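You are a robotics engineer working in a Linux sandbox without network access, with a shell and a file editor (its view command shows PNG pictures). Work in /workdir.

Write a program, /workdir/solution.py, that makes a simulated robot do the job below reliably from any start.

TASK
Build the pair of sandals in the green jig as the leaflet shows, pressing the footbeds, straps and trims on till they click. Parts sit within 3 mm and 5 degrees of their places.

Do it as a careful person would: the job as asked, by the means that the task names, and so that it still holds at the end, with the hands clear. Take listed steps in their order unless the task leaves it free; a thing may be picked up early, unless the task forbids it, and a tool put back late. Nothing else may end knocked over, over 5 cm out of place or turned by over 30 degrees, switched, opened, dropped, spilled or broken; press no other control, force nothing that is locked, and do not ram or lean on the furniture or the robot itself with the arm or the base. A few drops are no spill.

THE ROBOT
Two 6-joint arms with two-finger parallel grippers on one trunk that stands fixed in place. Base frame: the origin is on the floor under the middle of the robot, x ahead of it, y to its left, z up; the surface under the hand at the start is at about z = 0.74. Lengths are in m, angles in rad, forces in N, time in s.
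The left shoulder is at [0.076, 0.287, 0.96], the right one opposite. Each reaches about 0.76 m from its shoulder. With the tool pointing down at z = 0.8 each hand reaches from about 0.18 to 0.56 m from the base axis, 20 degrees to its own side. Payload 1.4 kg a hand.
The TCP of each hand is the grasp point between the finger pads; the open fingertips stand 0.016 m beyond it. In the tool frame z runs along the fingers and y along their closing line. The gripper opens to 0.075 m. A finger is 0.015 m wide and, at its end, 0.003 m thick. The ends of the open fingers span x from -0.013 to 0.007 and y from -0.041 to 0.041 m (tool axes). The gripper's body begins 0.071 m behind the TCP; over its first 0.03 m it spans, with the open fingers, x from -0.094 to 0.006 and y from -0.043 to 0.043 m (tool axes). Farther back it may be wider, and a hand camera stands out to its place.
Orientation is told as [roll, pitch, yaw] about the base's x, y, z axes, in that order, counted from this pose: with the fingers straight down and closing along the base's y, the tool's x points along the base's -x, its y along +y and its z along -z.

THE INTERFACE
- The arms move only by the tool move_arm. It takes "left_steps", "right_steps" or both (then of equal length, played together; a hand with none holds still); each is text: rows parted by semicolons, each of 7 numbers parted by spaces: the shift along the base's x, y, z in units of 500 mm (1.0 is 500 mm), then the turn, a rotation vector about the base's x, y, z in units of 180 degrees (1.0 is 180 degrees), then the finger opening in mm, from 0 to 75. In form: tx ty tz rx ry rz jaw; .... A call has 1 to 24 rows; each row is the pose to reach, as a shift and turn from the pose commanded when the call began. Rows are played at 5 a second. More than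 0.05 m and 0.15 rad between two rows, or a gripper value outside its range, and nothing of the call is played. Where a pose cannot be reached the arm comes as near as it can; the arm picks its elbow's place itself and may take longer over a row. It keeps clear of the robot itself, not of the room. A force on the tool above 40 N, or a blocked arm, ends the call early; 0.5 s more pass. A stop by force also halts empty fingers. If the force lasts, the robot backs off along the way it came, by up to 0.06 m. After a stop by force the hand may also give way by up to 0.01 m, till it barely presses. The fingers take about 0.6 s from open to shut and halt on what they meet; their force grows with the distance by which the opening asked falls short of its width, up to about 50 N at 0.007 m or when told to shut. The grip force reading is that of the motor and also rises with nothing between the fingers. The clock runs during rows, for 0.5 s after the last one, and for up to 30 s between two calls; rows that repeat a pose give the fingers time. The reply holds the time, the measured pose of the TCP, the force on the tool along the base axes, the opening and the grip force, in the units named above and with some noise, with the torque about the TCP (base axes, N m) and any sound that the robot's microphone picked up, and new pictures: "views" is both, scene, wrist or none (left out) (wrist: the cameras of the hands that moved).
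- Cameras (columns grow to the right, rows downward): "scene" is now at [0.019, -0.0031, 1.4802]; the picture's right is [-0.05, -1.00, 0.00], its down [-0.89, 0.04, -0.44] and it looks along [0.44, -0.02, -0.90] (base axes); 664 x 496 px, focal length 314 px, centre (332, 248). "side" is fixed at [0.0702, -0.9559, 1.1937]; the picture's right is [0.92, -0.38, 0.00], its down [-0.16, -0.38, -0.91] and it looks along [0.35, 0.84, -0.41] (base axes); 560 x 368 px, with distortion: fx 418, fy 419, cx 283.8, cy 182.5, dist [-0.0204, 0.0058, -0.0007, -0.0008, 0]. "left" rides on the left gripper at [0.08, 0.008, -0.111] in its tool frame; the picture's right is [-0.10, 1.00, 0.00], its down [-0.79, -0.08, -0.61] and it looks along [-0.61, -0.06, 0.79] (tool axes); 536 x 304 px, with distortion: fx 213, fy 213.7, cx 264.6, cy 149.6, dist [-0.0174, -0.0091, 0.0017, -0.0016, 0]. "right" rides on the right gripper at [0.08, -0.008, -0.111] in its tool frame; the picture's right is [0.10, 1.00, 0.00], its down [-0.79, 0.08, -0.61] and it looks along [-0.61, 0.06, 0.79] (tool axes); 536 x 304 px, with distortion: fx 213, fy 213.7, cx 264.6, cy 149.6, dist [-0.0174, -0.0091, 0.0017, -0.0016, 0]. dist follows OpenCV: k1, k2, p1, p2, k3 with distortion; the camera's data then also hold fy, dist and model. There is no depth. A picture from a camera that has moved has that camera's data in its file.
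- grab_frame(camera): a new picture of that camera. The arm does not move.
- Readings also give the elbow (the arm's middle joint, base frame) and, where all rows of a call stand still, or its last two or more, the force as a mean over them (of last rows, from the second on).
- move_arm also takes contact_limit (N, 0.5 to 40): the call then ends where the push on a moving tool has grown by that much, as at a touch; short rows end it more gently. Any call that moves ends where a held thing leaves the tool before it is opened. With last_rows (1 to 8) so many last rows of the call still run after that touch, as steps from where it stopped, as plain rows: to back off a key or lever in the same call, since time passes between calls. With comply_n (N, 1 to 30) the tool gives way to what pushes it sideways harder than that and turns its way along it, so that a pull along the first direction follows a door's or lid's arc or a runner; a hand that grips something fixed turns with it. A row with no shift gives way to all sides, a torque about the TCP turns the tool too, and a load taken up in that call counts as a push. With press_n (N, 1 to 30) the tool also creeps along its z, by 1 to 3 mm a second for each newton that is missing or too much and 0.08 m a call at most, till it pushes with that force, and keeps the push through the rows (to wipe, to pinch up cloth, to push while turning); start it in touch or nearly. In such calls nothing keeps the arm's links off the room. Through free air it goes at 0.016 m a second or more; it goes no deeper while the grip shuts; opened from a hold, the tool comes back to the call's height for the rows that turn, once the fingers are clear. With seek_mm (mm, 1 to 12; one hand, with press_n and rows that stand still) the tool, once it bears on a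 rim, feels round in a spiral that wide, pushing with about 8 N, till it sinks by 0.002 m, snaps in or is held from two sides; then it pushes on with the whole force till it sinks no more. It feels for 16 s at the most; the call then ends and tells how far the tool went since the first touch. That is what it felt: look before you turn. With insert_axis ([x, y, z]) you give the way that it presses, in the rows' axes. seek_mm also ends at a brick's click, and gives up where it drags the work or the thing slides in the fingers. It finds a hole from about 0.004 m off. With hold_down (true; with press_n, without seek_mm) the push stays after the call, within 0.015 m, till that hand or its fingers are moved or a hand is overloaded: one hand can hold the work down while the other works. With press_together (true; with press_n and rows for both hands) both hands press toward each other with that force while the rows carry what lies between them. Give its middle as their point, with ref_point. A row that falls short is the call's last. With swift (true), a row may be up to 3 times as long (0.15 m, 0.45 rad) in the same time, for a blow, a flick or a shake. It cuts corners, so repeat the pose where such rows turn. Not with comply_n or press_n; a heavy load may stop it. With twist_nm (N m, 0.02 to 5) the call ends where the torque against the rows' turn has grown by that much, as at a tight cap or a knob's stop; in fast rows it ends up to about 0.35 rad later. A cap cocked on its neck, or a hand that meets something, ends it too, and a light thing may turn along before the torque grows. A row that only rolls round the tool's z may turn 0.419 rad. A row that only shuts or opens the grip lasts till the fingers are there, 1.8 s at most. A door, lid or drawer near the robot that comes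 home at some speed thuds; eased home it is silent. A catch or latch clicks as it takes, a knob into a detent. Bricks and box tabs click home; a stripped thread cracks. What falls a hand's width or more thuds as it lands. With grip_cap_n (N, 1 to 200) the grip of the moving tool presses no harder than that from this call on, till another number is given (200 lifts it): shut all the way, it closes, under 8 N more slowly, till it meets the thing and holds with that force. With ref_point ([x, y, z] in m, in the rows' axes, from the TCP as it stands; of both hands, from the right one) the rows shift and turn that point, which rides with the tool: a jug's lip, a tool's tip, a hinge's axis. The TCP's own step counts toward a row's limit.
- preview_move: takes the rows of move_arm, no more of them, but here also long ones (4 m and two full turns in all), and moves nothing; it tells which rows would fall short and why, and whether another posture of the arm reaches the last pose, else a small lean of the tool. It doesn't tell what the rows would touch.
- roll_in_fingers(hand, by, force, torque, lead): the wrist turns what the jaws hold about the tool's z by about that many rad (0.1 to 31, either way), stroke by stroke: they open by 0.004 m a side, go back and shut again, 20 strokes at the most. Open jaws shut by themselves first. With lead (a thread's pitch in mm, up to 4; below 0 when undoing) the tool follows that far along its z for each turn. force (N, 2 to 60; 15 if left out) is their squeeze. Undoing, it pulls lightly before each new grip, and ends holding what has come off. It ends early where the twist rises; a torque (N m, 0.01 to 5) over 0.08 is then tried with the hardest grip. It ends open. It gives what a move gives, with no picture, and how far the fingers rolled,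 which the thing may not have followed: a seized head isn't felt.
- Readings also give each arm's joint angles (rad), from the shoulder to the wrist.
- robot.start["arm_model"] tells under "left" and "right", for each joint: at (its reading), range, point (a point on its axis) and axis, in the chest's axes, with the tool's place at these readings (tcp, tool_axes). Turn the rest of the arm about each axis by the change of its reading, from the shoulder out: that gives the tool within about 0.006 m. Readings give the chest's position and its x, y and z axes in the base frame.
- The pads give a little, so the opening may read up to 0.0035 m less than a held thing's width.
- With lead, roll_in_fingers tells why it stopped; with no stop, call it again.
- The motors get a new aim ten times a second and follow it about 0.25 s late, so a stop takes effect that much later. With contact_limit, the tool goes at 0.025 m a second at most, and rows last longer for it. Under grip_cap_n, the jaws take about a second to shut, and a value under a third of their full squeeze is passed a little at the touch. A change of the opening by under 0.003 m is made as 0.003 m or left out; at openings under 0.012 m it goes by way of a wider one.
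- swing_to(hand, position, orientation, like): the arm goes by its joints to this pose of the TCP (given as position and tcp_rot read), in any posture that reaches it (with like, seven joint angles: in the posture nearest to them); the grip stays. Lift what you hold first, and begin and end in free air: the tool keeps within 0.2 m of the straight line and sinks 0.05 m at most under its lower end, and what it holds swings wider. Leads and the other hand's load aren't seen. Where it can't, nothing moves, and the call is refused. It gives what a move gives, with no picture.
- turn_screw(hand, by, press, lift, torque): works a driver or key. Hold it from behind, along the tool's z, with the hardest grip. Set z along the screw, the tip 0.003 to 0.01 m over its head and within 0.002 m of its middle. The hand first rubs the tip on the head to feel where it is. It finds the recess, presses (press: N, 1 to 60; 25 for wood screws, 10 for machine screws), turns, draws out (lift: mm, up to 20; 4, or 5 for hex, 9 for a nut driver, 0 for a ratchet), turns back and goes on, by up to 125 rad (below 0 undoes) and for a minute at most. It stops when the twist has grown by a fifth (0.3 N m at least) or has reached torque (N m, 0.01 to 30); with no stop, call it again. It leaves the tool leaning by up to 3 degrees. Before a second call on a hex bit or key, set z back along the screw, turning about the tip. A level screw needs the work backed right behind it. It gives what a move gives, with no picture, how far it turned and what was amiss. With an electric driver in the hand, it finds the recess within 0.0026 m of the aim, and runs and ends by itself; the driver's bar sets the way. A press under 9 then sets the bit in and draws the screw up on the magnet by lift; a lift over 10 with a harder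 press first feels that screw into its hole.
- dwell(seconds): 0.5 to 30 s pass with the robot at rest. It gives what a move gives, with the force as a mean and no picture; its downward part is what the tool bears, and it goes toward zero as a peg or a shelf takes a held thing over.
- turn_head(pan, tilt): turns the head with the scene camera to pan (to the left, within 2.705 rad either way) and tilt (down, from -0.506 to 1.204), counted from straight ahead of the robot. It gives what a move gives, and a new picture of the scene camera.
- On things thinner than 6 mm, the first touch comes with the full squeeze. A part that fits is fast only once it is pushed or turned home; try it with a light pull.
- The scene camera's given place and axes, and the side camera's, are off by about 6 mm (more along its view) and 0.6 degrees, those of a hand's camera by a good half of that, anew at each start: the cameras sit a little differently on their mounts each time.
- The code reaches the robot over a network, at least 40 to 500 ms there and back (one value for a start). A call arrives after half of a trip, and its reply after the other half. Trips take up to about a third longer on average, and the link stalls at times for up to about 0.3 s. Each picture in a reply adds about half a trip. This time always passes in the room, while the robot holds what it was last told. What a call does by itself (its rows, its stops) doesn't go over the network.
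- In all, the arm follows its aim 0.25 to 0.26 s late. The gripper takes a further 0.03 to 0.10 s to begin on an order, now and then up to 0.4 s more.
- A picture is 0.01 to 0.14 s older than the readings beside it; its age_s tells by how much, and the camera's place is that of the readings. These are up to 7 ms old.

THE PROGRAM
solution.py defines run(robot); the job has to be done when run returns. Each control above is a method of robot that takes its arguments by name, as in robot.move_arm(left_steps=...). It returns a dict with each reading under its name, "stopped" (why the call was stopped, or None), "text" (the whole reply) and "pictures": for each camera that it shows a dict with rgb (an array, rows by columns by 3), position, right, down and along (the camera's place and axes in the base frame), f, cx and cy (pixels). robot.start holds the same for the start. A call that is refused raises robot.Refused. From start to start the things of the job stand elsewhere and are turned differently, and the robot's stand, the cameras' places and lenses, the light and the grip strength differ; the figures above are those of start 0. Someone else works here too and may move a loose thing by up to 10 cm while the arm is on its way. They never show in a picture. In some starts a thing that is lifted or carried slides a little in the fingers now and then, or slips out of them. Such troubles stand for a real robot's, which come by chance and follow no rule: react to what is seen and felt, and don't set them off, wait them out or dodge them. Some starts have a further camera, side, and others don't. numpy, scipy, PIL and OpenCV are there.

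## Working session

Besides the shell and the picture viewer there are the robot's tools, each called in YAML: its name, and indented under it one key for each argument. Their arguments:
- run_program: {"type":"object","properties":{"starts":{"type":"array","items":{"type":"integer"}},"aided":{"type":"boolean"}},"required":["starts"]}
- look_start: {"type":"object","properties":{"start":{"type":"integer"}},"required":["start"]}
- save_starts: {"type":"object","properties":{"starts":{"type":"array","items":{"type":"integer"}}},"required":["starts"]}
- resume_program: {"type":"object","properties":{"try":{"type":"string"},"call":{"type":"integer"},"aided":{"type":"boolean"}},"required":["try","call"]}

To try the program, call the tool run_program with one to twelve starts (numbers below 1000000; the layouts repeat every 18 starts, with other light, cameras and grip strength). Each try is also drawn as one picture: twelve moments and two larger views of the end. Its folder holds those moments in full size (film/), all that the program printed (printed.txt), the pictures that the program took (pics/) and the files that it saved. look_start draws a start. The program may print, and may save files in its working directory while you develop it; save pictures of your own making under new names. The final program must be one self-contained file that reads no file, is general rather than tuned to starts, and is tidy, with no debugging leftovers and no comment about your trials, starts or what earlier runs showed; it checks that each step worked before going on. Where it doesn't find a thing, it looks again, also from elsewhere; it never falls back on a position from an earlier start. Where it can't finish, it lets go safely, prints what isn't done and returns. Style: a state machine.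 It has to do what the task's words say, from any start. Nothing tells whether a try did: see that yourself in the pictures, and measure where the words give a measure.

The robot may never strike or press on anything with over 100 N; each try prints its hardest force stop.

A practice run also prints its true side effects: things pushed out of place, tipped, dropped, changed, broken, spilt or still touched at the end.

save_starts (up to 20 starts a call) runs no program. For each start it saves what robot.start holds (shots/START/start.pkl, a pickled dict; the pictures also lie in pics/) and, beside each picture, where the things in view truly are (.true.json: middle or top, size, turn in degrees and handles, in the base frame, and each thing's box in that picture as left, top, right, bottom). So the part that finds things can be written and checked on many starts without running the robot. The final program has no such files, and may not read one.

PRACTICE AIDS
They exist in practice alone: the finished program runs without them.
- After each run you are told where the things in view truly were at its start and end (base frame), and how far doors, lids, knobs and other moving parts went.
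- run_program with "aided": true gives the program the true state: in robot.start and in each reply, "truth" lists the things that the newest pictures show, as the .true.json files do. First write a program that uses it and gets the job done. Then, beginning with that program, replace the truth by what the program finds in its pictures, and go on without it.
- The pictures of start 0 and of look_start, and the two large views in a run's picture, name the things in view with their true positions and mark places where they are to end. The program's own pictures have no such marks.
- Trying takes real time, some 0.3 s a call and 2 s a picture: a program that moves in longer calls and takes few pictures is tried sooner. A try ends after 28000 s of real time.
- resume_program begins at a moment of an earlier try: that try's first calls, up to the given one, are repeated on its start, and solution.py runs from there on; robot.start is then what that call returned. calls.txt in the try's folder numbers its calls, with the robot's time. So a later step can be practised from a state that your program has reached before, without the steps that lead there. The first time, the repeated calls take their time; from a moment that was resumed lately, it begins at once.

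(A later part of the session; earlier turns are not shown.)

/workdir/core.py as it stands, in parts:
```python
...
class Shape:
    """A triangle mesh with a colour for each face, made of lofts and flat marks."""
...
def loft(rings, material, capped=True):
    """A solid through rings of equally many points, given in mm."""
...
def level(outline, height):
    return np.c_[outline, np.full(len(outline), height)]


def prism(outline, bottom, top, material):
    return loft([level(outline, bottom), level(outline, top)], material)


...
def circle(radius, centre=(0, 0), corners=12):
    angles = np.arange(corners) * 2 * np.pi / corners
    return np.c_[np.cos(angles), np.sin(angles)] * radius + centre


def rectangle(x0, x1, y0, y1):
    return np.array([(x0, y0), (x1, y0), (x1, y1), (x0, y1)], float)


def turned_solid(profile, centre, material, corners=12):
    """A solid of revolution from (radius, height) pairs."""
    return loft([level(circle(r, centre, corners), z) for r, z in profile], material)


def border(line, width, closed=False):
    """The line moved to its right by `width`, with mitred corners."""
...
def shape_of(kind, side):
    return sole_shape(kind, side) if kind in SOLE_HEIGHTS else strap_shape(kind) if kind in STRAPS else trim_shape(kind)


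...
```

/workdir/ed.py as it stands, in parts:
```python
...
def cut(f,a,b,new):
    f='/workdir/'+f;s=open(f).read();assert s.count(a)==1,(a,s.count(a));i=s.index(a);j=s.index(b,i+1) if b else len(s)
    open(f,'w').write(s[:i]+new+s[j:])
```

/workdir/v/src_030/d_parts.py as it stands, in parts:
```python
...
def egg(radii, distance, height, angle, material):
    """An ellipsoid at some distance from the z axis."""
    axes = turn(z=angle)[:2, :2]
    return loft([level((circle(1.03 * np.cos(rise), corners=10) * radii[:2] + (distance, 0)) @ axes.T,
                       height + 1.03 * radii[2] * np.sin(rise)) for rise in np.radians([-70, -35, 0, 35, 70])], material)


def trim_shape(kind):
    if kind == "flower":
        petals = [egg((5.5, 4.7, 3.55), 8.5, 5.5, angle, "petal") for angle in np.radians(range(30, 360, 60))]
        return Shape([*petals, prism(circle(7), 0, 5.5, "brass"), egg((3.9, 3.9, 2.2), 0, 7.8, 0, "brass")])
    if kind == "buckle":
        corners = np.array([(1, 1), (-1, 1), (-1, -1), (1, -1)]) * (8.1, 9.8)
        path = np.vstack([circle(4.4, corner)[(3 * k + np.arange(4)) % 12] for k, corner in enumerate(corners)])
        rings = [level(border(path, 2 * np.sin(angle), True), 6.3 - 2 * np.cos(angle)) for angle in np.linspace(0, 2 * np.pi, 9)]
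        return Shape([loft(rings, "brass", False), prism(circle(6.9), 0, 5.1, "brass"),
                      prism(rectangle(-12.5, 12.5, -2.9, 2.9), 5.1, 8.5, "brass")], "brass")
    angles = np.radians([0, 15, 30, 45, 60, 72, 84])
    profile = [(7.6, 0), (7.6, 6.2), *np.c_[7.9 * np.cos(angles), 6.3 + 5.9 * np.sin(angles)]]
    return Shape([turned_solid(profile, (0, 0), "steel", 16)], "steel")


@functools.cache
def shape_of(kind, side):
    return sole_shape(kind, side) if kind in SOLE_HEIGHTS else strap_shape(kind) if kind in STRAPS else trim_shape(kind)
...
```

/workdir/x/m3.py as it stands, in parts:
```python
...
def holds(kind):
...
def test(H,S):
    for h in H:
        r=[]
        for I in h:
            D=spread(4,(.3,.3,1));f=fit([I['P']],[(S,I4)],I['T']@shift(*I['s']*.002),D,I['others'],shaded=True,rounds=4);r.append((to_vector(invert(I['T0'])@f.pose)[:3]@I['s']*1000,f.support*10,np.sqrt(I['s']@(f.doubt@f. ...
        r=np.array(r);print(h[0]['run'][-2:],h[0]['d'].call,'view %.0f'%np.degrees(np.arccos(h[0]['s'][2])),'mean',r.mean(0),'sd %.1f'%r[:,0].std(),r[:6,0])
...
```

```bash
cd /workdir && cat src/f_finder.py; cat x/tap.py; cat x/m3.py; cat x/m2.py
```

```text
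# ---------------------------------------------------------------- finding parts on the bench

WHITENING = np.array([[0.3, 0.4, 0.3], [2.5, -2.5, 0], [0, 1.8, -1.8]], np.float32)
SHADOW = (-0.45, -0.48, -0.5, 0)
PASS_MARKS = dict(zip(KINDS, (0.62, 0.6, 0.62, 0.62, 0.58, 0.62, 0.6, 0.5, 0.68)))


def logarithm(colours):
    return np.log(colours).astype(np.float32) @ WHITENING.T


def blur(image, width):
    return cv2.GaussianBlur(image, (0, 0), max(width, 0.1), borderType=cv2.BORDER_REPLICATE)


def flatten(eye, points):
    """The spots of the bench that these points hide from an eye."""
    return eye[:2] + (points - eye)[..., :2] * (eye[2] - TABLE) / np.maximum(eye[2] - points[..., 2:], 0.02)


class Overhead:
    """A square patch of a picture laid flat on the bench, with slow changes of light taken out."""

    HALO = 8 * MM

    def __init__(self, picture, centre, size, pitch):
        self.eye, self.pitch, self.size = picture.pose[:3, 3], pitch, size
        steps = (np.arange(size) - size // 2) * pitch
        self.corner = np.asarray(centre) + steps[0]
        x, y = np.meshgrid(steps + centre[0], steps + centre[1])
        local = apply(invert(picture.pose), np.stack([x, y, np.full_like(x, TABLE)], -1))
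        pixels = picture.pixels(local)
        valid = (picture.sees(pixels) & (local[..., 2] > 0.03)).astype(np.float32)
        middle = size // 2
        grain = pitch / np.sqrt(abs(np.linalg.det([pixels[middle + 1, middle] - pixels[middle, middle],
                                                   pixels[middle, middle + 1] - pixels[middle, middle]])) + 1e-6)
        self.softness = np.hypot(min(0.7 * grain / pitch, 3), 0.7)
        self.seen = valid.mean()
        colours = blur(logarithm(picture.sample(pixels) + 8), 0.7) * valid[..., None]
        slow = blur(colours, self.HALO / pitch) / (blur(valid, self.HALO / pitch)[..., None] + 1e-6)
        detail = (colours - slow) * valid[..., None]
        self.spectra = self.transform(detail, (detail ** 2).sum(-1), valid)

    def transform(self, *layers):
        return fft.rfft2(np.moveaxis(np.dstack(layers), -1, 0), (self.size, self.size))

    def template(self, shape, placement):
        """How the part would look here, the zone that tells of it, and the corner of both."""
        points = apply(placement, shape.points)
        flat = flatten(self.eye, points)
        margin = 0.5 * self.HALO + 2 * self.pitch
        both = np.vstack([flat, points[:, :2]])
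        corner = both.min(0) - margin
        size = np.clip((both.max(0) + margin - corner) / self.pitch + 1, 1, self.size).astype(int)
        canvas = np.zeros((2 * size[1], 2 * size[0], 4), np.float32)
        flat, below = np.split(np.rint((((both - corner) / self.pitch) * 2 + 0.5) * 16).astype(np.int32), 2)
        for triangle in below[shape.faces[shape.normals @ placement[2, :3] > 0.1]]:
            cv2.fillConvexPoly(canvas, triangle, SHADOW, cv2.LINE_8, 4)
        canvas = blur(canvas, 3 * MM / self.pitch)
        facing = ((shape.normals @ placement[:3, :3].T) * (self.eye - points[shape.faces[:, 0]])).sum(1) > 0
        order = np.flatnonzero(facing)[np.argsort(points[shape.faces[facing], 2].mean(1))]
        shades = np.c_[shape.shades(placement, self.eye)[order] - 1, np.ones(len(order))]
        for triangle, shade in zip(flat[shape.faces[order]], shades.tolist()):
            cv2.fillConvexPoly(canvas, triangle, shade, cv2.LINE_8, 4)
        canvas = cv2.resize(canvas, tuple(size.tolist()), interpolation=cv2.INTER_AREA)
        colours = logarithm(1 + 0.92 * blur(canvas[..., :3], self.softness))
        detail = colours - cv2.GaussianBlur(colours, (0, 0), self.HALO / self.pitch, borderType=cv2.BORDER_CONSTANT)
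        zone = np.minimum(blur(canvas[..., 3], 0.25 * margin / self.pitch + 0.5) * 5, 1)
        return detail, zone, corner

    def match(self, shape, placement):
        """Slides the part over the patch: the likeness (1 at best) at each place, and the first place's shift."""
        detail, zone, corner = self.template(shape, placement)
        own = (detail ** 2).sum(-1) * zone
        products = self.spectra * self.transform(detail * zone[..., None], zone, 0.6 * own).conj()
        shared, total = fft.irfft2([products[:3].sum(0), products[3:].sum(0)], (self.size, self.size))
        rows, columns = self.size + 1 - np.array(zone.shape)
        return (2 * shared / (total + 0.4 * own.sum()))[:rows, :columns], self.corner - corner


def stances(kind):
    """The ways in which a part rests on the bench, each with the turn after which it looks the same."""
    if kind in STRAPS:
        lying = shift(z=STRAPS[kind].band / 2 * MM) @ turn(y=np.pi / 2) @ shift(z=-STRAPS[kind].crown / 2 * MM)
        return [(lying, 2 * np.pi), (np.eye(4), np.pi)]
    return [(np.eye(4), 2 * np.pi / SYMMETRY[kind])]


@dataclass(eq=False)
class Part:
    kind: str
    side: int
    pose: np.ndarray
    score: float = 0.0
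    grain: float = 0.0
    support: float = 0.0

    @property
    def identity(self):
        return self.kind, self.side

    @property
    def shape(self):
        return shape_of(self.kind, self.side)

    @property
    def body(self):
        return self.shape, self.pose

    @property
    def points(self):
        return apply(self.pose, self.shape.points)

    @property
    def centre(self):
        return (self.points.min(0) + self.points.max(0)) / 2

    def overlaps(self, other):
        hulls = [cv2.convexHull(part.points[:, :2].astype(np.float32) / MM) for part in (self, other)]
        return cv2.intersectConvexConvex(*hulls)[0] > 0.25 * min(map(cv2.contourArea, hulls))


def candidates(picture, wanted, centre):
    """The likeliest places of each wanted (kind, side) within about 0.1 m of a point on the bench."""
    found, views = [], {}
    for kind, side in wanted:
        shape = shape_of(kind, side)
        radius = norm(shape.points - shape.points.mean(0)).max()
        size, pitch = (120, 4 * MM) if kind in SOLE_HEIGHTS else (144, 2 * MM)
        view = views[pitch] = views.get(pitch) or Overhead(picture, centre, size, pitch)
        for stance, period in stances(kind) if view.seen > 0.02 else ():
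            options = []
            count = int(np.ceil(period * radius / (3.6 * pitch)))
            for yaw in np.arange(count) * period / count:
                placement = shift(*centre, TABLE) @ turn(z=yaw) @ stance
                likeness, first = view.match(shape, placement)
                parallax = 1 - 0.65 * (apply(placement, shape.points)[:, 2].max() - TABLE) / (view.eye[2] - TABLE)
                for _ in range(2):
                    best, place = cv2.minMaxLoc(likeness)[1::2]
                    if best > 0.3:
                        moved = shift(*(first + np.array(place) * pitch) * parallax) @ placement
                        options.append(Part(kind, side, moved, best))
                    cv2.circle(likeness, place, int(min(radius, 0.04) / pitch), 0, -1)
            found += distinct(options)[:3]
    return found


def tiles(picture):
    """Points that divide what a picture shows of the bench into patches, each seen from about one direction."""
    height = picture.pose[2, 3] - TABLE
    spacing = np.clip(0.3 * height, 0.08, 0.16)
    centres = np.mgrid[0.15:0.63:spacing, -0.72:0.65:spacing].reshape(2, -1).T + spacing / 2
    nearby = level(centres, TABLE)[:, None] + level(circle(0.45 * spacing, corners=6), 0)
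    return centres[picture.shows(nearby).any(1) & (norm(centres - picture.pose[:2, 3]) < max(1.35 * height, 0.3))]


def distinct(parts):
    kept = []
    for part in sorted(parts, key=lambda part: -part.score + 40 * part.grain):
        if not any(part.overlaps(other) for other in kept):
            kept.append(part)
    return kept


def examine(picture, part, leeway=1.6):
    """Fits a part's edges, and rates it by these and by its likeness; above 0 is a pass."""
    leeway += 40 * (part.centre[2] - TABLE)
    doubt = upright_spread(part.pose, (leeway, leeway, 0.1), (0.1, 0.1, 4))
    found = fit([picture], [(part.shape, SAME)], part.pose, doubt, count=150)
    better = Part(part.kind, part.side, found.pose, grain=picture.grain(part.centre), support=found.support)
    flat = np.vstack([flatten(picture.pose[:3, 3], better.points), better.points[:, :2]])
    pitch = (2 if part.kind in SOLE_HEIGHTS else 1.25) * MM
    size = fft.next_fast_len(min(int((np.ptp(flat, axis=0).max() + 0.04) / pitch), 250), True)
    likeness, first = Overhead(picture, (flat.min(0) + flat.max(0)) / 2, size, pitch).match(part.shape, found.pose)
    column, row = np.maximum(np.rint(-first / pitch).astype(int) - 1, 0)
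    better.score = (likeness[row:row + 3, column:column + 3].max(initial=0) + found.support) / 2 - PASS_MARKS[part.kind]
    return better


def find_parts(picture, wanted, centres):
    """The parts that a picture shows near these points on the bench."""
    found = [part for centre in centres for part in candidates(picture, wanted, centre)]
    found = [examine(picture, part) for identity in wanted
             for part in distinct([part for part in found if part.identity == identity])[:7]]
    return distinct([part for part in found if picture.shows(part.points).mean() > 0.4
                     and part.score > (0.1 if part.kind in TRIMS and part.grain > 1.8 * MM else 0)])

# ---- development wrapper: logs every call, traces states, can replay a log
import pickle,time,os,traceback,resource
np.set_printoptions(precision=1,suppress=True,linewidth=200)
class Tap:
    def __init__(s,robot,folder=None,upto=None):
        s.r=robot;s.Refused=getattr(robot,'Refused',ZeroDivisionError);s.folder=folder
        s.old=pickle.load(open(folder+'/log.pkl','rb'))[:None if upto is None else upto+1] if folder else []
        s.log=[];s.start=s.keep('start',{},s.load(0) if folder else robot.start);s.clock=0
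    def load(s,k):
        o=dict(s.old[k]['o'])
        o['pictures']={c:dict(p,rgb=cv2.imdecode(p['rgb'],1)) for c,p in o.get('pictures',{}).items()}
        return o
    def keep(s,n,a,o):
        q=dict(o);q['pictures']={c:dict(p,rgb=cv2.imencode('.png',np.asarray(p['rgb']))[1]) for c,p in (o.get('pictures') or {}).items()}
        s.log.append(dict(n=n,a=a,o=q));s.clock=o.get('clock',getattr(s,'clock',0));return o
    def __getattr__(s,n):
        def f(**a):
            k=len(s.log)
            if k<len(s.old):
                if s.old[k]['n']!=n: raise SystemExit('replay diverges at %d: %s, was %s'%(k,n,s.old[k]['n']))
                return s.keep(n,a,s.load(k))
            if s.r is None: raise SystemExit('log ends')
            return s.keep(n,a,getattr(s.r,n)(**a))
        return f
    def save(s): pickle.dump(s.log,open('log.pkl','wb'))
STATES='survey calibrate search choose approach take inspect rest hand_over align insert press release verify recover finish push drag take_trim lift bring withdraw'.split()
def trace(job,tap,out):
    def say(*a): print('%4d %4.0fs'%(len(tap.log)-1,tap.clock),*a,file=out,flush=True)
    job.say=say
    def wrap(name,f):
        def g():
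            t=time.process_time()
            try: return f()
            except Trouble as e: say('!!',name,e);raise
            finally:
                x=''
                if name in('survey','calibrate','search') and job.place: x='missing '+' '.join(k for k,s in job.place.missing())
                if name=='choose' and job.pick: x=('EARLY ' if job.early else '')+'%s side %d arm %d at %s tilt %.0f'%(job.part.kind,job.side,job.arm.side,job.part.centre*1000,np.degrees(np.arccos(np.clip(-(job.part.pose@job.pick.grasp.tool)[2,2],-1,1))))
                if name=='inspect' and job.hold and job.step: x='%s w=%.1f'%(job.step.action,job.hold.arm.opening*1000)
                if name=='verify': x='%s'%(misfit(job.part.kind,job.goal,job.part.pose)*1000)
                if name in('insert','press','push'): x='snaps %d'%(job.rig.snaps-job.snaps)
                if name=='choose': x+=' rss %d'%(resource.getrusage(0).ru_maxrss/1024)
                say(name,x,'cpu %.0f'%(time.process_time()-t))
        return g
    for name in STATES:
        if hasattr(job,name): setattr(job,name,wrap(name,getattr(job,name)))
    def spy(obj,name,fmt):
        f=getattr(obj,name)
        def g(*a,**k):
            r=f(*a,**k);say('   ',name,fmt(r,*a));return r
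        setattr(obj,name,g)
    spy(job,'measure',lambda r:'%s aim %s'%(to_vector(r)*1000,job.aim*1000))
    spy(job.rig,'bear_down',lambda r,arm,T,F,*a:'%s snaps %d %s f %s'%(F,job.snapped,offset(T,arm.tool)*1000,arm.force))
    spy(job.rig,'nudge',lambda r,arm,T:offset(T,arm.tool)*1000)
    spy(job.rig,'feel_bench',lambda r,arm,T:'%.1f'%(arm.local[2,3]*1000))
    global fit
    plain=fit
    def seen(pictures,bodies,frame,doubt,*a,**k):
        r=plain(pictures,bodies,frame,doubt,*a,**k);import sys;who=sys._getframe(1).f_code.co_name
        if who=='hunt': who='' if sys._getframe(1).f_lineno<hunt.__code__.co_firstlineno+10 else sys._getframe(2).f_code.co_name
        if who not in('','examine'):
            say('    fit',who,'%.2f %d'%(r.support,r.length),to_vector(invert(frame)@r.pose)*1000)
            if HOOK: HOOK(len(tap.log)-1,who,pictures[0],bodies,r,a[0] if a else ())
        return r
    fit=seen
HOOK=None;REPLAY=(None,None);STOP=None
def run(robot):
    tap=Tap(robot,*REPLAY);job=Assembly(tap);trace(job,tap,open('trace.txt','w'))
    if STOP:
        choose=job.choose;job.choose=lambda:job.finish if STOP(job) else choose()
    try: job.run()
    finally: tap.save()
from sf2 import *
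RUNS=['030_start3','030_start7','030_start11','030_start12']
def holds(kind):
    out=[]
    for run in RUNS:
        F=fits(run);groups={};g=None;loc={d.call for d in F if d.who=='locate'}
        for d in F:
            if d.kind in TRIMS and d.who=='find_lying': g=d.call
            if d.kind==kind and d.who=='find' and d.truth and d.pose[2,2]>.999: groups.setdefault(g,{}).setdefault(d.call,d)
        for g,ds in groups.items():
            E=[]
            for d in ds.values():
                if d.call not in loc: continue
                T=d.true(d.kind,d.pose);goal=d.jig@d.outsoles[d.side]@seat(d.kind);st=d.true(TRIMS[d.kind],goal)
                if T is None or st is None or norm(T[:3,3]-d.pose[:3,3])>.02 or norm(st[:2,3]-goal[:2,3])>.02: continue
                e=(d.pose[:3,3]-goal[:3,3])-(T[:3,3]-np.r_[st[:2,3],goal[2,3]]);s=d.P['pose'][:3,3]-d.pose[:3,3];E.append(e@s/norm(s))
            if len(E)>2:
                H=[]
                for d in ds.values():
                    s=d.P['pose'][:3,3]-d.pose[:3,3];s/=norm(s);T=shift(*-s*np.mean(E))@d.pose;s=T[:3,:3].T@s
                    D=spread(1.5,(.3,.3,1));D[:3]-=.85*np.outer(s,s)@D[:3]
                    H.append(dict(P=d.picture,T=T,T0=T,D=D,others=d.others,d=d,run=run,s=s))
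                out.append(H)
    return out
def test(H,S):
    for h in H:
        r=[]
        for I in h:
            D=spread(4,(.3,.3,1));f=fit([I['P']],[(S,I4)],I['T']@shift(*I['s']*.002),D,I['others'],shaded=True,rounds=4);r.append((to_vector(invert(I['T0'])@f.pose)[:3]@I['s']*1000,f.support*10,np.sqrt(I['s']@(f.doubt@f.doubt.T)[:3,:3]@I['s'])*1000))
        r=np.array(r);print(h[0]['run'][-2:],h[0]['d'].call,'view %.0f'%np.degrees(np.arccos(h[0]['s'][2])),'mean',r.mean(0),'sd %.1f'%r[:,0].std(),r[:6,0])
def show(items,S,r=32,z=4):
    ims=[]
    for I in items[::max(1,len(items)//20)][:20]:
        P=copy.copy(I['P']);P.rgb=255*(P.rgb/255)**.7;ims.append(label(draw(P,[(S,I['T'])],r,z,I['others'],centre=P.project(apply(I['T'],(0,0,.006))),shaded=True,count=200),'%s %.2f'%(I['d'].call,I['sup'])))
    sheet(ims,5)
def flower(p):
    return Shape([*[egg(p[:3],p[3],p[4],a,'petal') for a in np.radians(range(30,360,60))],prism(circle(p[5]),0,p[6],'brass'),egg((p[7],p[7],p[8]),0,p[9],0,'brass')])
def buckle(p):
    corners=np.array([(1,1),(-1,1),(-1,-1),(1,-1)])*(p[0]-p[2],p[1]-p[2])
    path=np.vstack([circle(p[2],c)[(3*k+np.arange(4))%12] for k,c in enumerate(corners)])
    rings=[level(border(path,p[3]*np.sin(a),True),p[5]-p[4]*np.cos(a)) for a in np.linspace(0,2*np.pi,9)]
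    return Shape([loft(rings,'brass',False),prism(circle(p[6]),0,p[7],'brass'),prism(rectangle(-p[8],p[8],-p[9],p[9]),p[10],p[11],'brass')],'brass')
if __name__=='__main__':
    import sys;kind=sys.argv[1];H=holds(kind);items=[I for h in H for I in h[:7]];print(len(items))
    make,p0={'flower':(flower,[5.5,4.7,3.55,8.5,5.5,7,5.5,3.9,2.2,7.8]),'buckle':(buckle,[12.5,14.2,4.4,2,2,6.3,6.9,5.1,12.5,2.9,5.1,8.5])}[kind]
    p=shapefit(items,make,p0,[1]*len(p0),8);S=make(p);show(items,S);test(H,S)
# per trim hold: error of the estimate near the post against truth
from lay import *
import sys
for run in sys.argv[1:]:
    F=fits(run);groups={};g=None
    loc={d.call for d in F if d.who=='locate'}
    for d in F:
        if d.kind in TRIMS and d.who=='find_lying': g=d.call
        if d.kind in TRIMS and d.who=='find' and d.call in loc and d.truth and d.pose[2,2]>.999: groups.setdefault(g,{}).setdefault(d.call,d)
    for g,ds in groups.items():
        E=[];S=[]
        for d in ds.values():
            T=d.true(d.kind,d.pose);goal=d.jig@d.outsoles[d.side]@seat(d.kind);st=d.true(TRIMS[d.kind],goal)
            if T is None or st is None or norm(T[:3,3]-d.pose[:3,3])>.02 or norm(st[:2,3]-goal[:2,3])>.02: continue
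            e=(d.pose[:3,3]-goal[:3,3])-(T[:3,3]-np.r_[st[:2,3],goal[2,3]]);s=d.P['pose'][:3,3]-d.pose[:3,3];s/=norm(s)
            u=np.cross(s,(0,0,1));u/=norm(u);E.append(np.r_[e,e@s,e@u,e@np.cross(u,s)]*1000);S.append(np.degrees(np.arccos(s[2])))
        if E: print(run[-2:],g,d.kind,d.arm,'n',len(E),'view %.0f'%np.mean(S),'xyz|along,side,up',np.mean(E,0),'sd',np.std(E,0)[3:])
```

```bash
cd /workdir && python3 - <<'E'
from ed import *
cut('src/d_parts.py','def trim_shape(kind):','@functools.cache\ndef shape_of','''def trim_shape(kind):
    if kind == "flower":
        petals = [egg((5.6, 4.8, 3.4), 8.3, 5.5, angle, "petal") for angle in np.radians(range(30, 360, 60))]
        return Shape([*petals, prism(circle(7.1), 0, 5.5, "brass"), egg((4.2, 4.2, 1.25), 0, 7.7, 0, "brass")])
    if kind == "buckle":
        corners = np.array([(1, 1), (-1, 1), (-1, -1), (1, -1)]) * (7.1, 9.3)
        path = np.vstack([circle(5, corner)[(3 * k + np.arange(4)) % 12] for k, corner in enumerate(corners)])
        rings = [level(border(path, 1.9 * np.sin(angle), True), 5.9 - 2.5 * np.cos(angle))
                 for angle in np.linspace(0, 2 * np.pi, 9)]
        return Shape([loft(rings, "brass", False), prism(circle(6.9), 0, 5.05, "brass"),
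                      prism(rectangle(-12.15, 12.15, -2.85, 2.85), 5.8, 8.45, "brass")], "brass")
    angles = np.radians([52.3, 40, 28, 16, 5])
    cap = np.c_[10.05 * np.sin(angles), 1.95 + 10.05 * np.cos(angles)]
    return Shape([prism(circle(7.95, corners=16), 0, 8.1, "steel"), turned_solid(cap, (0, 0), "steel", 16)], "steel")


''')
E
./mk.sh; cat x/sf2.py; cat x/lay.py; cat x/dump.py; cat x/d5.py; cat x/qa.sh; cat x/q1.py
```

```text
from lay import *
def shapefit(items,make,p0,sp,iters=6,count=400):
    """items: dict(P,T,T0,D,others); make(p)->Shape; blind edges"""
    p=np.array(p0,float);sp=np.array(sp,float);n=len(p)
    for it in range(iters):
        H=np.diag(1/sp**2);g=(np.array(p0)-p)/sp**2;back=[];rms=[]
        S=make(p);dP=np.stack([(make(p+np.eye(n)[i]*.01).points-S.points)/.01 for i in range(n)],-1)
        for I in items:
            P=I['P'];e=fit([P],[(S,I4)],I['T'],I['D']*(.6 if it==0 else .15),I['others'],rounds=1,count=count,shaded=True);I['T']=e.pose;I['sup']=e.support
            c=Contour(P,[(S,I['T'])],I['others'],count,True)
            if len(c.local)<10: continue
            c.search(3);A=c.motion(I['T']);a,b=c.source[:,1].astype(int),c.source[:,2].astype(int);s=c.source[:,3][:,None,None]
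            B=np.einsum('nk,nkp->np',A[:,:3],dP[a]*(1-s)+dP[b]*s)
            wd=max(.5,1.5-.25*it);cl=c.rating/(1+(c.found/wd)**2)**2;j=cl.argmax(1);i=np.arange(len(j));r=c.found[i,j];w=cl[i,j]*c.worth*min(c.pitch,5)/5/.4**2
            Di=np.linalg.inv(I['D']);x=Di@to_vector(invert(I['T0'])@I['T'])
            Haa=A.T@(A*w[:,None])+Di.T@Di;Hab=A.T@(B*w[:,None]);ga=A.T@(w*r)-Di.T@x
            K=np.linalg.inv(Haa);H=H+B.T@(B*w[:,None])-Hab.T@K@Hab;g=g+B.T@(w*r)-Hab.T@K@ga;back.append((I,K,ga,Hab));rms.append(np.sqrt((w*r*r).sum()/w.sum()))
        d=np.linalg.solve(H,g);p=p+d
        for I,K,ga,Hab in back: I['T']=I['T']@from_vector(K@(ga-Hab@d))
        print(it,'rms %.3f sup %.2f'%(np.mean(rms),np.mean([I['sup'] for I in items])),np.round(p,2).tolist())
    print('  sd',np.round(np.sqrt(np.diag(np.linalg.inv(H))),2).tolist())
    return p
def items_of(kind,runs,who=('find','find_lying')):
    out=[]
    for run in runs:
        F=[d for d in fits(run) if d.kind==kind and d.who in who];F=[d for k,d in enumerate(F) if k==0 or F[k-1].call!=d.call]
        for d in F:
            if np.degrees(np.arccos(min(d.pose[2,2],1)))<2: out.append(dict(P=d.picture,T=d.pose,T0=d.pose,D=spread((2,2,1),.3),others=d.others,d=d,run=run))
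    return out
if __name__=='__main__':
    items=items_of('dome',['030_start3','030_start7','030_start11','030_start12'])[::2];print(len(items))
    def make(p):
        a=np.radians([0,20,40,55,70,84]);return Shape([turned_solid([(p[0],0),(p[0],p[1]-.02),*np.c_[(p[2]-p[4]*(a>0))*np.cos(a),p[1]+p[3]*np.sin(a)][1:]],(0,0),'steel',16)],'steel')
    def make(p):
        a=np.radians([35,45,55,70,84]);S=Shape([prism(circle(p[0],corners=16),0,p[1],'steel'),turned_solid([(p[2],p[1]),*np.c_[p[4]*np.cos(a),p[1]+p[3]*np.sin(a)]],(0,0),'steel',16)],'steel');return S
    p=shapefit(items,make,[7.9,7.8,7.7,4,7.8],[.5,1,.3,1,1])
    S=make(p);ims=[]
    for I in items[::len(items)//30][:30]:
        P=I['P'];P.rgb=255*(P.rgb/255)**.7;ims.append(label(draw(P,[(S,I['T'])],22,5,I['others'],centre=P.project(apply(I['T'],(0,0,.006))),shaded=True,count=90),'%s %.2f'%(I['d'].call,I['sup'])))
    sheet(ims,6)
import sys;sys.path.insert(0,'/workdir')
from core import *
import core,json,glob,pickle,time
exec(open('/workdir/x/dev.py').read())
def layout(s):
    seen=[]
    for f in sorted(glob.glob(f'/workdir/shots/{s}/pics/*.true.json')):
        for t in json.load(open(f))['things']:
            if not any(t['centre']==u['centre'] for u in seen): seen.append(t)
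    out=[]
    for t in seen:
        try: k,sd,T=true_part(t)
        except Exception: continue
        if k in KINDS: out.append(Part(k,sd if k in SOLE_HEIGHTS else 1,T))
    return out
def start(s): return pickle.load(open(f'/workdir/shots/{s}/start.pkl','rb'))
WANT=[(k,sd) for k in KINDS for sd in (SIDES if k in SOLE_HEIGHTS else (1,))]
def obs(folder):
    out=[]
    for d in pickle.load(open('/workdir/runs/%s/obs.pkl'%folder,'rb')):
        P=Picture.__new__(Picture);P.rgb=d['rgb'].astype(np.float32);P.size=np.array(P.rgb.shape[1::-1])
        for k in('pose','focal','centre','lens','blocked','call','centres','jig','truth'): setattr(P,k,d[k])
        out.append(P)
    return out
def sheet(ims,cols,dst='/workdir/v/a.png'):
    h=max(i.shape[0] for i in ims);w=max(i.shape[1] for i in ims)
    W=np.zeros((h*((len(ims)+cols-1)//cols),w*min(cols,len(ims)),3),np.uint8)
    for k,i in enumerate(ims): W[k//cols*h:k//cols*h+i.shape[0],k%cols*w:k%cols*w+i.shape[1]]=i
    cv2.imwrite(dst,W[...,::-1])
def label(im,t):
    im=np.ascontiguousarray(im);cv2.putText(im,t,(3,13),0,.42,(0,0,0),3);cv2.putText(im,t,(3,13),0,.42,(255,255,0),1);return im
def fits(run):
    log=pickle.load(open('/workdir/runs/%s/log.pkl'%run,'rb'));out=pickle.load(open('/workdir/runs/%s/fits.pkl'%run,'rb'))
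    sh=lambda n:JIG if n=='jig' else FINGERS[n[1]] if n[0]=='finger' else shape_of(n[0],n[1] if n[0] in SOLE_HEIGHTS else 1)
    class D(dict):
        __getattr__=dict.__getitem__
        @property
        def picture(d):
            P=Picture.__new__(Picture);P.__dict__.update(d['P']);P.rgb=cv2.imdecode(list(log[d.call]['o']['pictures'].values())[0]['rgb'],1).astype(np.float32)
            P.blocked=np.unpackbits(P.blocked)[:P.size.prod()].reshape(P.size[::-1]);return P
        @property
        def placed(d): return [(s,d.pose@T) for s,T in d.bodies]
        def true(d,kind,near):
            c=[true_part(t)[2] for t in d.truth or [] if true_part(t)[0]==kind];return min(c,key=lambda T:norm(T[:3,3]-near[:3,3])) if c else None
    out=[D(d) for d in out]
    for d in out:
        for k in('bodies','others'): d[k]=[(sh(n),T) for n,T in d[k]]
    return out
# dump.py run upto : replays, stores every traced fit with its picture, bodies and truth in runs/RUN/fits.pkl
import sys,pickle,os,numpy as np,cv2
from rp import *
run,upto=sys.argv[1],int(sys.argv[2]);out=[]
def hook(job,tap,S):
    S.trace(job,tap,open('/dev/null','w'))
    names={id(S.JIG):'jig',**{id(v):('finger',k) for k,v in S.FINGERS.items()},**{id(S.shape_of(k,sd)):(k,sd) for k in S.KINDS for sd in S.SIDES}}
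    def H(call,who,P,bodies,r,others):
        out.append(dict(call=call,who=who,P={k:(v.astype(np.uint8) if k=='rgb' else v) for k,v in P.__dict__.items()},bodies=[(names[id(s)],T) for s,T in bodies],others=[(names[id(s)],T) for s,T in others],
            pose=r.pose,support=r.support,truth=tap.log[call]['o'].get('truth'),jig=job.place.jig if job.place else None,outsoles=dict(job.place.outsoles) if job.place else None,
            kind=job.part.kind if job.part else None,side=job.side,tool=job.arm.tool if job.arm else None,arm=job.arm.side if job.arm else None))
    S.HOOK=H
replay(run,upto,hook)
for d in out: d['P']['rgb']=None;d['P']['blocked']=np.packbits(d['P']['blocked'])
pickle.dump(out,open('/workdir/runs/%s/fits.pkl'%run,'wb'))
from lay import *
import sys
for s in range(int(sys.argv[1]),18,2):
    P=Picture(start(s)['pictures']['scene']);L=layout(s);t=time.time()
    F=find_parts(P,WANT,tiles(P));hit=set();out=[]
    for p in F:
        m=[t_ for t_ in L if norm((t_.centre-p.centre)[:2])<.03 and t_.identity==p.identity and norm(misfit(p.kind,t_.pose,p.pose)[3:])<.3]
        if m: hit.add(id(m[0]))
        else: out.append('%s%s %.2f (%.2f %.2f)'%('W:' if any(t_.overlaps(p) for t_ in L) else '',p.kind,p.score,*p.centre[:2]))
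    print(s,len(L),len(tiles(P)),'%.0fs'%(time.time()-t),'miss',' '.join(t_.kind for t_ in L if id(t_) not in hit and t_.kind!='buckle'),'| extra',*out,flush=True)
cd /workdir; python3 build.py; cd x; export OMP_NUM_THREADS=1 OPENBLAS_NUM_THREADS=1; python3 q1.py 0 1 2 3 4 5 6 7 8 > /tmp/qa.txt 2>&1 & python3 q1.py 9 10 11 12 13 14 15 16 17 > /tmp/qb.txt 2>&1; wait; cat /tmp/qa.txt /tmp/qb.txt
from lay import *
import sys
class FakeBench: pass
def world(s):
    st=start(s);P=Picture(st['pictures']['scene']);f=fit([P],[(p.shape,p.pose) for p in layout(s)],I4,reframe(P.pose)@spread((6,6,10),.6),count=900);P.pose=invert(f.pose)@P.pose;J=find_jig(P);B=FakeBench()
    if J is None: J=max((fit([P],[(JIG,I4)],shift(x,y,.748),spread((3,3,.01),(.01,.01,1))) for x in(.35,.4,.45,.5,.55) for y in(-.08,-.03,.02,.07)),key=lambda f:f.support*f.length).pose
    G=Terrain.grid();x,y=G[...,0]-J[0,3],G[...,1]-J[1,3]
    B.ground=(TABLE+np.where(abs(y)<.21,np.clip((x-.17)/np.tan(15*DEG),0,.26),0)).astype(np.float32)
    B.inner=((x>-.25)&(abs(y)<.62)&(x<.35)&(G[...,0]>.2)).astype(np.uint8)
    arms={sd:Arm(sd,st) for sd in SIDES}
    return J,B,arms,layout(s)
tilt=lambda T:np.degrees(np.arccos(np.clip(-T[2,2],-1,1)))
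def plan_all(s,hook=None):
    J,B,arms,parts=world(s);placed=[(JIG,J)];out=[]
    done=[(JIG,J)]+[(shape_of(k,sd),J@shift(y=sd*.0581)@seat(k)) for k in KINDS[:6] for sd in SIDES]
    def planner(p,sp,side,held=None): return Planner(sp,B,p,J@shift(y=side*.0581)@seat(p.kind),grasps_of(p.kind,p.side)+([held._replace(cost=np.inf)] if held else []))
    def stage():
        for p in [p for p in parts if p.kind in TRIMS]:
            side=1 if p.centre[1]>J[1,3] else -1
            if np.isfinite(Space(arms,Terrain(B.ground,done)).takings(p.pose,grasps_of(*p.identity)).min()): continue
            rest=[q.body for q in parts if q is not p];sp=Space(arms,Terrain(B.ground,done+rest))
            k=planner(p,sp,side).early_pick(Space(arms,Terrain(B.ground,placed+rest)))
            if k:
                st=planner(p,sp,side,k.grasp).next_step(k.arm.side,True)
                out.append('STAGE inf %s %s->%s %s%d'%(p.kind,(p.pose[:2,3]*1000).round(),(st.pose[:2,3]*1000).round(),k.arm.name[0],tilt(p.pose@k.grasp.tool)));p.pose=st.pose
    for kind in KINDS:
        free=[1,-1]
        if kind in KINDS[:6]: stage()
        for p in sorted([p for p in parts if p.kind==kind],key=lambda p:-abs(p.centre[1])):
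            side=p.side if kind in SOLE_HEIGHTS else (1 if p.centre[1]>J[1,3] else -1) if len(free)==2 else free[0]
            free.remove(side);parts.remove(p);goal=J@shift(y=side*.0581)@seat(kind)
            sp=Space(arms,Terrain(B.ground,placed+[(q.shape,q.pose) for q in parts]));t=time.time()
            pl=planner(p,sp,side);txt='';total=None
            for hop in range(4):
                k=pl.best_pick();T=p.pose;c=(sp.takings(T,pl.grasps)+[pl.values[h] for h in SIDES]).min();total=total or c
                if not k:
                    txt+='FAIL%s'%(T[:2,3]*1000).round()
                    if kind in SOLE_HEIGHTS:
                        k=pl.best_drag();sl=k and shift(k.slide.real,k.slide.imag)
                        if k: txt+='drag%s t%d '%((sl[:2,3]*1000).round(),tilt(T@k.grasp.tool));p.pose=sl@T;continue
                    break
                h,g=k.arm.side,k.grasp;txt+='%s%d'%('LR'[h<0],tilt(T@g.tool))
                while True:
                    st=planner(p,sp,side,g).next_step(h);txt+=' %s%d'%(st.action[0],tilt(st.pose@g.tool))
                    if st.action!='pass': break
                    h,g=-h,st.grasp;txt+='/%d'%tilt(st.pose@g.tool)
                if st.action=='fit': break
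                p.pose=st.pose;txt+=' '
            out.append('%s:%s(%.0f)'%(kind[:2],txt,total));placed.append((p.shape,goal))
        for side in free: placed.append((shape_of(kind,side),J@shift(y=side*.0581)@seat(kind)))
    return J,out
if __name__=='__main__':
    import re
    for s in map(int,sys.argv[1:]):
        t=time.time();J,out=plan_all(s)
        print(s,(J[:2,3]*1000).round(),'%.0fs'%(time.time()-t),' | '.join(x for x in out if 'inf' in x or int(re.search(r'\((\d+)\)',x)[1])>(12 if x[:2] in('to','in','an') else 5)),flush=True)
```

```bash
cd /workdir/x && export OMP_NUM_THREADS=1 && cat > m4.py <<'E'
from m3 import *
import sys
for kind in sys.argv[1:]:
    H=holds(kind);print(kind);test(H,shape_of(kind,1))
E
python3 m4.py dome flower buckle
```

```text
dome
t7 1031 view 32 mean [1.2 8.7 1.6] sd 0.7 [0.2 1.1 1.4 2.1]
12 714 view 32 mean [0.6 7.9 1.7] sd 1.0 [-0.5  0.7 -0.1  2.2]
flower
t3 516 view 51 mean [0.7 8.6 1.6] sd 0.3 [0.2 0.4 0.7 0.8 1.  1.3]
t3 566 view 54 mean [0.9 8.3 1.6] sd 0.8 [-0.1  0.1  1.4  1.8  1.5]
t7 636 view 52 mean [1.6 8.9 1.4] sd 0.4 [0.9 1.4 1.9 2. ]
t7 672 view 67 mean [1.3 8.2 1.7] sd 0.8 [2.6 0.8 0.4 1.4]
11 659 view 68 mean [-0.3  7.2  2.1] sd 0.9 [ 0.7  0.  -0.9 -0.5 -1.1 -1. ]
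11 709 view 75 mean [-0.5  7.6  2.1] sd 0.7 [ 1.6 -0.7 -0.8 -1.2 -0.6 -1. ]
12 632 view 21 mean [1.7 8.8 1.3] sd 0.7 [-0.2  2.1  2.   1.8  1.9  2.1]
buckle
t3 606 view 44 mean [0.4 7.2 0.9] sd 1.2 [-0.5  2.8  0.7 -0.7 -0.1  0.4]
t3 652 view 51 mean [-0.2  7.5  1.1] sd 2.0 [ 7.4 -0.7 -0.2 -0.  -0.   0.2]
t3 734 view 50 mean [-0.   7.3  1.2] sd 1.3 [ 1.1  1.4 -0.6 -1.9]
t7 705 view 60 mean [1.  7.4 1.2] sd 0.5 [1.5 0.7 1.2 0.4 1.7 0.5]
t7 747 view 52 mean [0.8 7.7 1. ] sd 0.7 [ 1.9 -0.1  0.6  0.6]
11 800 view 68 mean [1.1 8.  1.5] sd 0.6 [2.3 2.3 1.  0.3 1.3 0.6]
11 876 view 73 mean [1.  7.3 1.8] sd 0.3 [1.  1.2 1.7 0.9 0.5 1. ]
11 957 view 60 mean [-1.1  7.6  1.3] sd 0.6 [-1.4 -1.4 -1.6 -0. ]
11 999 view 68 mean [1.7 7.9 1.6] sd 0.9 [1.2 2.5 2.9 1.5 1.5 0.1]
11 1085 view 75 mean [1.1 7.2 1.7] sd 0.7 [0.6 0.3 1.5 1.8 1.1 1.5]
11 1167 view 68 mean [0.2 7.8 1.5] sd 0.9 [ 1.9  2.1 -0.3 -0.5 -0.4 -0.1]
12 679 view 40 mean [0.3 7.6 0.9] sd 0.5 [-0.4  0.4  0.1  1. ]
```

```bash
cd /workdir && for r in 3 12 11 7; do echo == $r; grep -n '!!' runs/030_start$r/trace.txt; done; cat x/lg.py; cat x/pv.py; cat x/rp.py
```

```text
== 3
414: 402  735s !! take the left arm was stopped: stopped in row 2 (left hand): the force on the tool passed its limit at 40 N (the readings are from after the stop); the commanded pose is now the measured one
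766: 712 1178s !! align the buckle does not go into its place in this grasp
838: 774 1266s !! align the dome does not go into its place in this grasp
842: 779 1280s !! inspect there is no way to go on with the dome
876: 825 1354s !! inspect there is no way to go on with the dome
893: 846 1387s !! inspect there is no way to go on with the dome
925: 889 1455s !! inspect there is no way to go on with the dome
990: 979 1595s !! inspect there is no way to go on with the dome
1018:1003 1628s !! align the dome does not go into its place in this grasp
1087:1067 1724s !! align the dome does not go into its place in this grasp
1133:1117 1804s !! align the dome does not go into its place in this grasp
1152:1145 1852s !! inspect there is no way to go on with the dome
1184:1188 1921s !! inspect there is no way to go on with the dome
1212:1211 1955s !! align the dome does not go into its place in this grasp
1261:1281 2069s !! inspect there is no way to go on with the dome
1289:1305 2105s !! align the dome does not go into its place in this grasp
1340:1378 2224s !! inspect there is no way to go on with the dome
1398:1444 2323s !! align the dome does not go into its place in this grasp
1402:1449 2335s !! inspect there is no way to go on with the dome
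1434:1492 2405s !! inspect there is no way to go on with the dome
1495:1560 2504s !! align the dome does not go into its place in this grasp
1499:1565 2516s !! inspect there is no way to go on with the dome
== 12
410: 418  676s !! inspect the right arm was stopped: stopped in row 4 (right hand): the held thing left the tool; the commanded pose is now the measured one
413: 422  681s !! inspect the instep is not held as it should be
544: 556  893s !! take the left arm was stopped: stopped in row 3 (left hand): the force on the tool passed its limit at 40 N (the readings are from after the stop); the commanded pose is now the measured one
753: 733 1109s !! choose no flower is found within reach
758: 734 1109s !! choose no flower is found within reach
763: 735 1109s !! choose no flower is found within reach
768: 736 1109s !! choose no flower is found within reach
773: 737 1109s !! choose no flower is found within reach
778: 738 1109s !! choose no flower is found within reach
783: 739 1109s !! choose no flower is found within reach
788: 740 1109s !! choose no flower is found within reach
793: 741 1109s !! choose no flower is found within reach
798: 742 1109s !! choose no flower is found within reach
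803: 743 1109s !! choose no flower is found within reach
808: 744 1109s !! choose no flower is found within reach
813: 745 1109s !! choose no flower is found within reach
== 11
185: 190  414s !! align the cork does not go into its place in this grasp
324: 308  624s !! approach the left arm fell short of its aim
908: 852 1605s !! align the buckle does not go into its place in this grasp
1010: 935 1729s !! align the buckle does not go into its place in this grasp
1061: 977 1798s !! approach the dome is not where it was seen
1162:1059 1919s !! align the buckle does not go into its place in this grasp
1265:1141 2044s !! align the buckle does not go into its place in this grasp
1372:1231 2181s !! align the dome does not go into its place in this grasp
1380:1240 2198s !! approach the dome is not where it was seen
1423:1285 2268s !! align the dome does not go into its place in this grasp
1485:1360 2385s !! align the dome does not go into its place in this grasp
1530:1414 2473s !! align the right arm fell short of its aim
1534:1421 2487s !! inspect there is no way to go on with the dome
1595:1486 2586s !! approach the right arm fell short of its aim
1600:1489 2590s !! approach the right arm fell short of its aim
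1627:1515 2628s !! align the dome does not go into its place in this grasp
1687:1587 2737s !! align the dome does not go into its place in this grasp
1691:1592 2748s !! inspect there is no way to go on with the dome
1708:1615 2786s !! inspect there is no way to go on with the dome
1739:1656 2850s !! inspect the dome is not held as it should be
1782:1703 2925s !! align the dome does not go into its place in this grasp
1833:1776 3053s !! bring the right arm fell short of its aim
1839:1780 3062s !! rest the right arm fell short of its aim
1911:1849 3169s !! align the dome does not go into its place in this grasp
1915:1854 3181s !! inspect there is no way to go on with the dome
== 7
211: 193  329s !! align the cork does not go into its place in this grasp
431: 404  650s !! approach the instep is not where it was seen
437: 408  663s !! approach the instep is not where it was seen
689: 654 1044s !! approach the flower is not where it was seen
694: 656 1047s !! approach the flower is not where it was seen
824: 765 1183s !! approach the dome is not where it was seen
852: 789 1213s !! align the dome does not go into its place in this grasp
894: 824 1259s !! align the dome does not go into its place in this grasp
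923: 854 1298s !! align the dome does not go into its place in this grasp
927: 859 1308s !! inspect there is no way to go on with the dome
944: 881 1341s !! inspect there is no way to go on with the dome
961: 902 1373s !! inspect there is no way to go on with the dome
1004: 948 1430s !! align the dome does not go into its place in this grasp
1008: 953 1440s !! inspect there is no way to go on with the dome
1052: 991 1489s !! approach the dome is not where it was seen
import pickle,sys,numpy as np
np.set_printoptions(precision=1,suppress=True,linewidth=200)
L=pickle.load(open('/workdir/runs/%s/log.pkl'%sys.argv[1],'rb'))
for k in range(int(sys.argv[2]),min(int(sys.argv[3])+1,len(L))):
    e=L[k];o=e['o'];a=e['a']
    h='left' if 'left_steps' in a or a.get('hand')=='left' or a.get('camera')=='left' else 'right'
    rows=a.get(h+'_steps','')
    x={k:v for k,v in a.items() if not k.endswith('_steps')}
    if h+'_position' in o:
        print(k,'%.1f'%o['clock'],e['n'],h,rows.count(';')+1 if rows else '',x if e['n']!='swing_to' else '',np.array(o[h+'_position'])*1000,'w %.1f g %.0f'%(o[h+'_grip_width']*1000,o[h+'_finger_force']),'f',np.array(o[h+'_contact_force']),o.get('stopped') or '',[l for l in o['text'].split('\n') if 'heard' in l] or '')
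    else: print(k,e['n'],x)
# pv.py run cols scale call... : pictures from a run's log (the last picture at or before each call)
from lay import *
import sys
log=pickle.load(open('/workdir/runs/%s/log.pkl'%sys.argv[1],'rb'));z=float(sys.argv[3]);ims=[]
for k in map(int,sys.argv[4:]):
    while not log[k]['o'].get('pictures'): k-=1
    for c,p in log[k]['o']['pictures'].items():
        im=cv2.imdecode(p['rgb'],1)
        if c!='scene': im=im[::-1,::-1]
        ims.append(label(cv2.resize(im,None,fx=z,fy=z,interpolation=cv2.INTER_CUBIC),'%d %s'%(k,c)))
sheet(ims,int(sys.argv[2]))
# replay(folder,upto) -> (module, job, tap): replays a log with the run's own solution.py; hook(job,tap,S) may patch things
import sys,os,pickle,importlib.util,hashlib
def load(folder):
    folder='/workdir/runs/'+folder
    spec=importlib.util.spec_from_file_location('sol',folder+'/solution.py');S=importlib.util.module_from_spec(spec);sys.modules['sol']=S;spec.loader.exec_module(S)
    return S,folder
def replay(folder,upto=None,hook=None):
    S,folder=load(folder);tap=S.Tap(None,folder,upto);job=S.Assembly(tap)
    if hook: hook(job,tap,S)
    try: job.run()
    except SystemExit as e: print(e)
    return S,job,tap
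```

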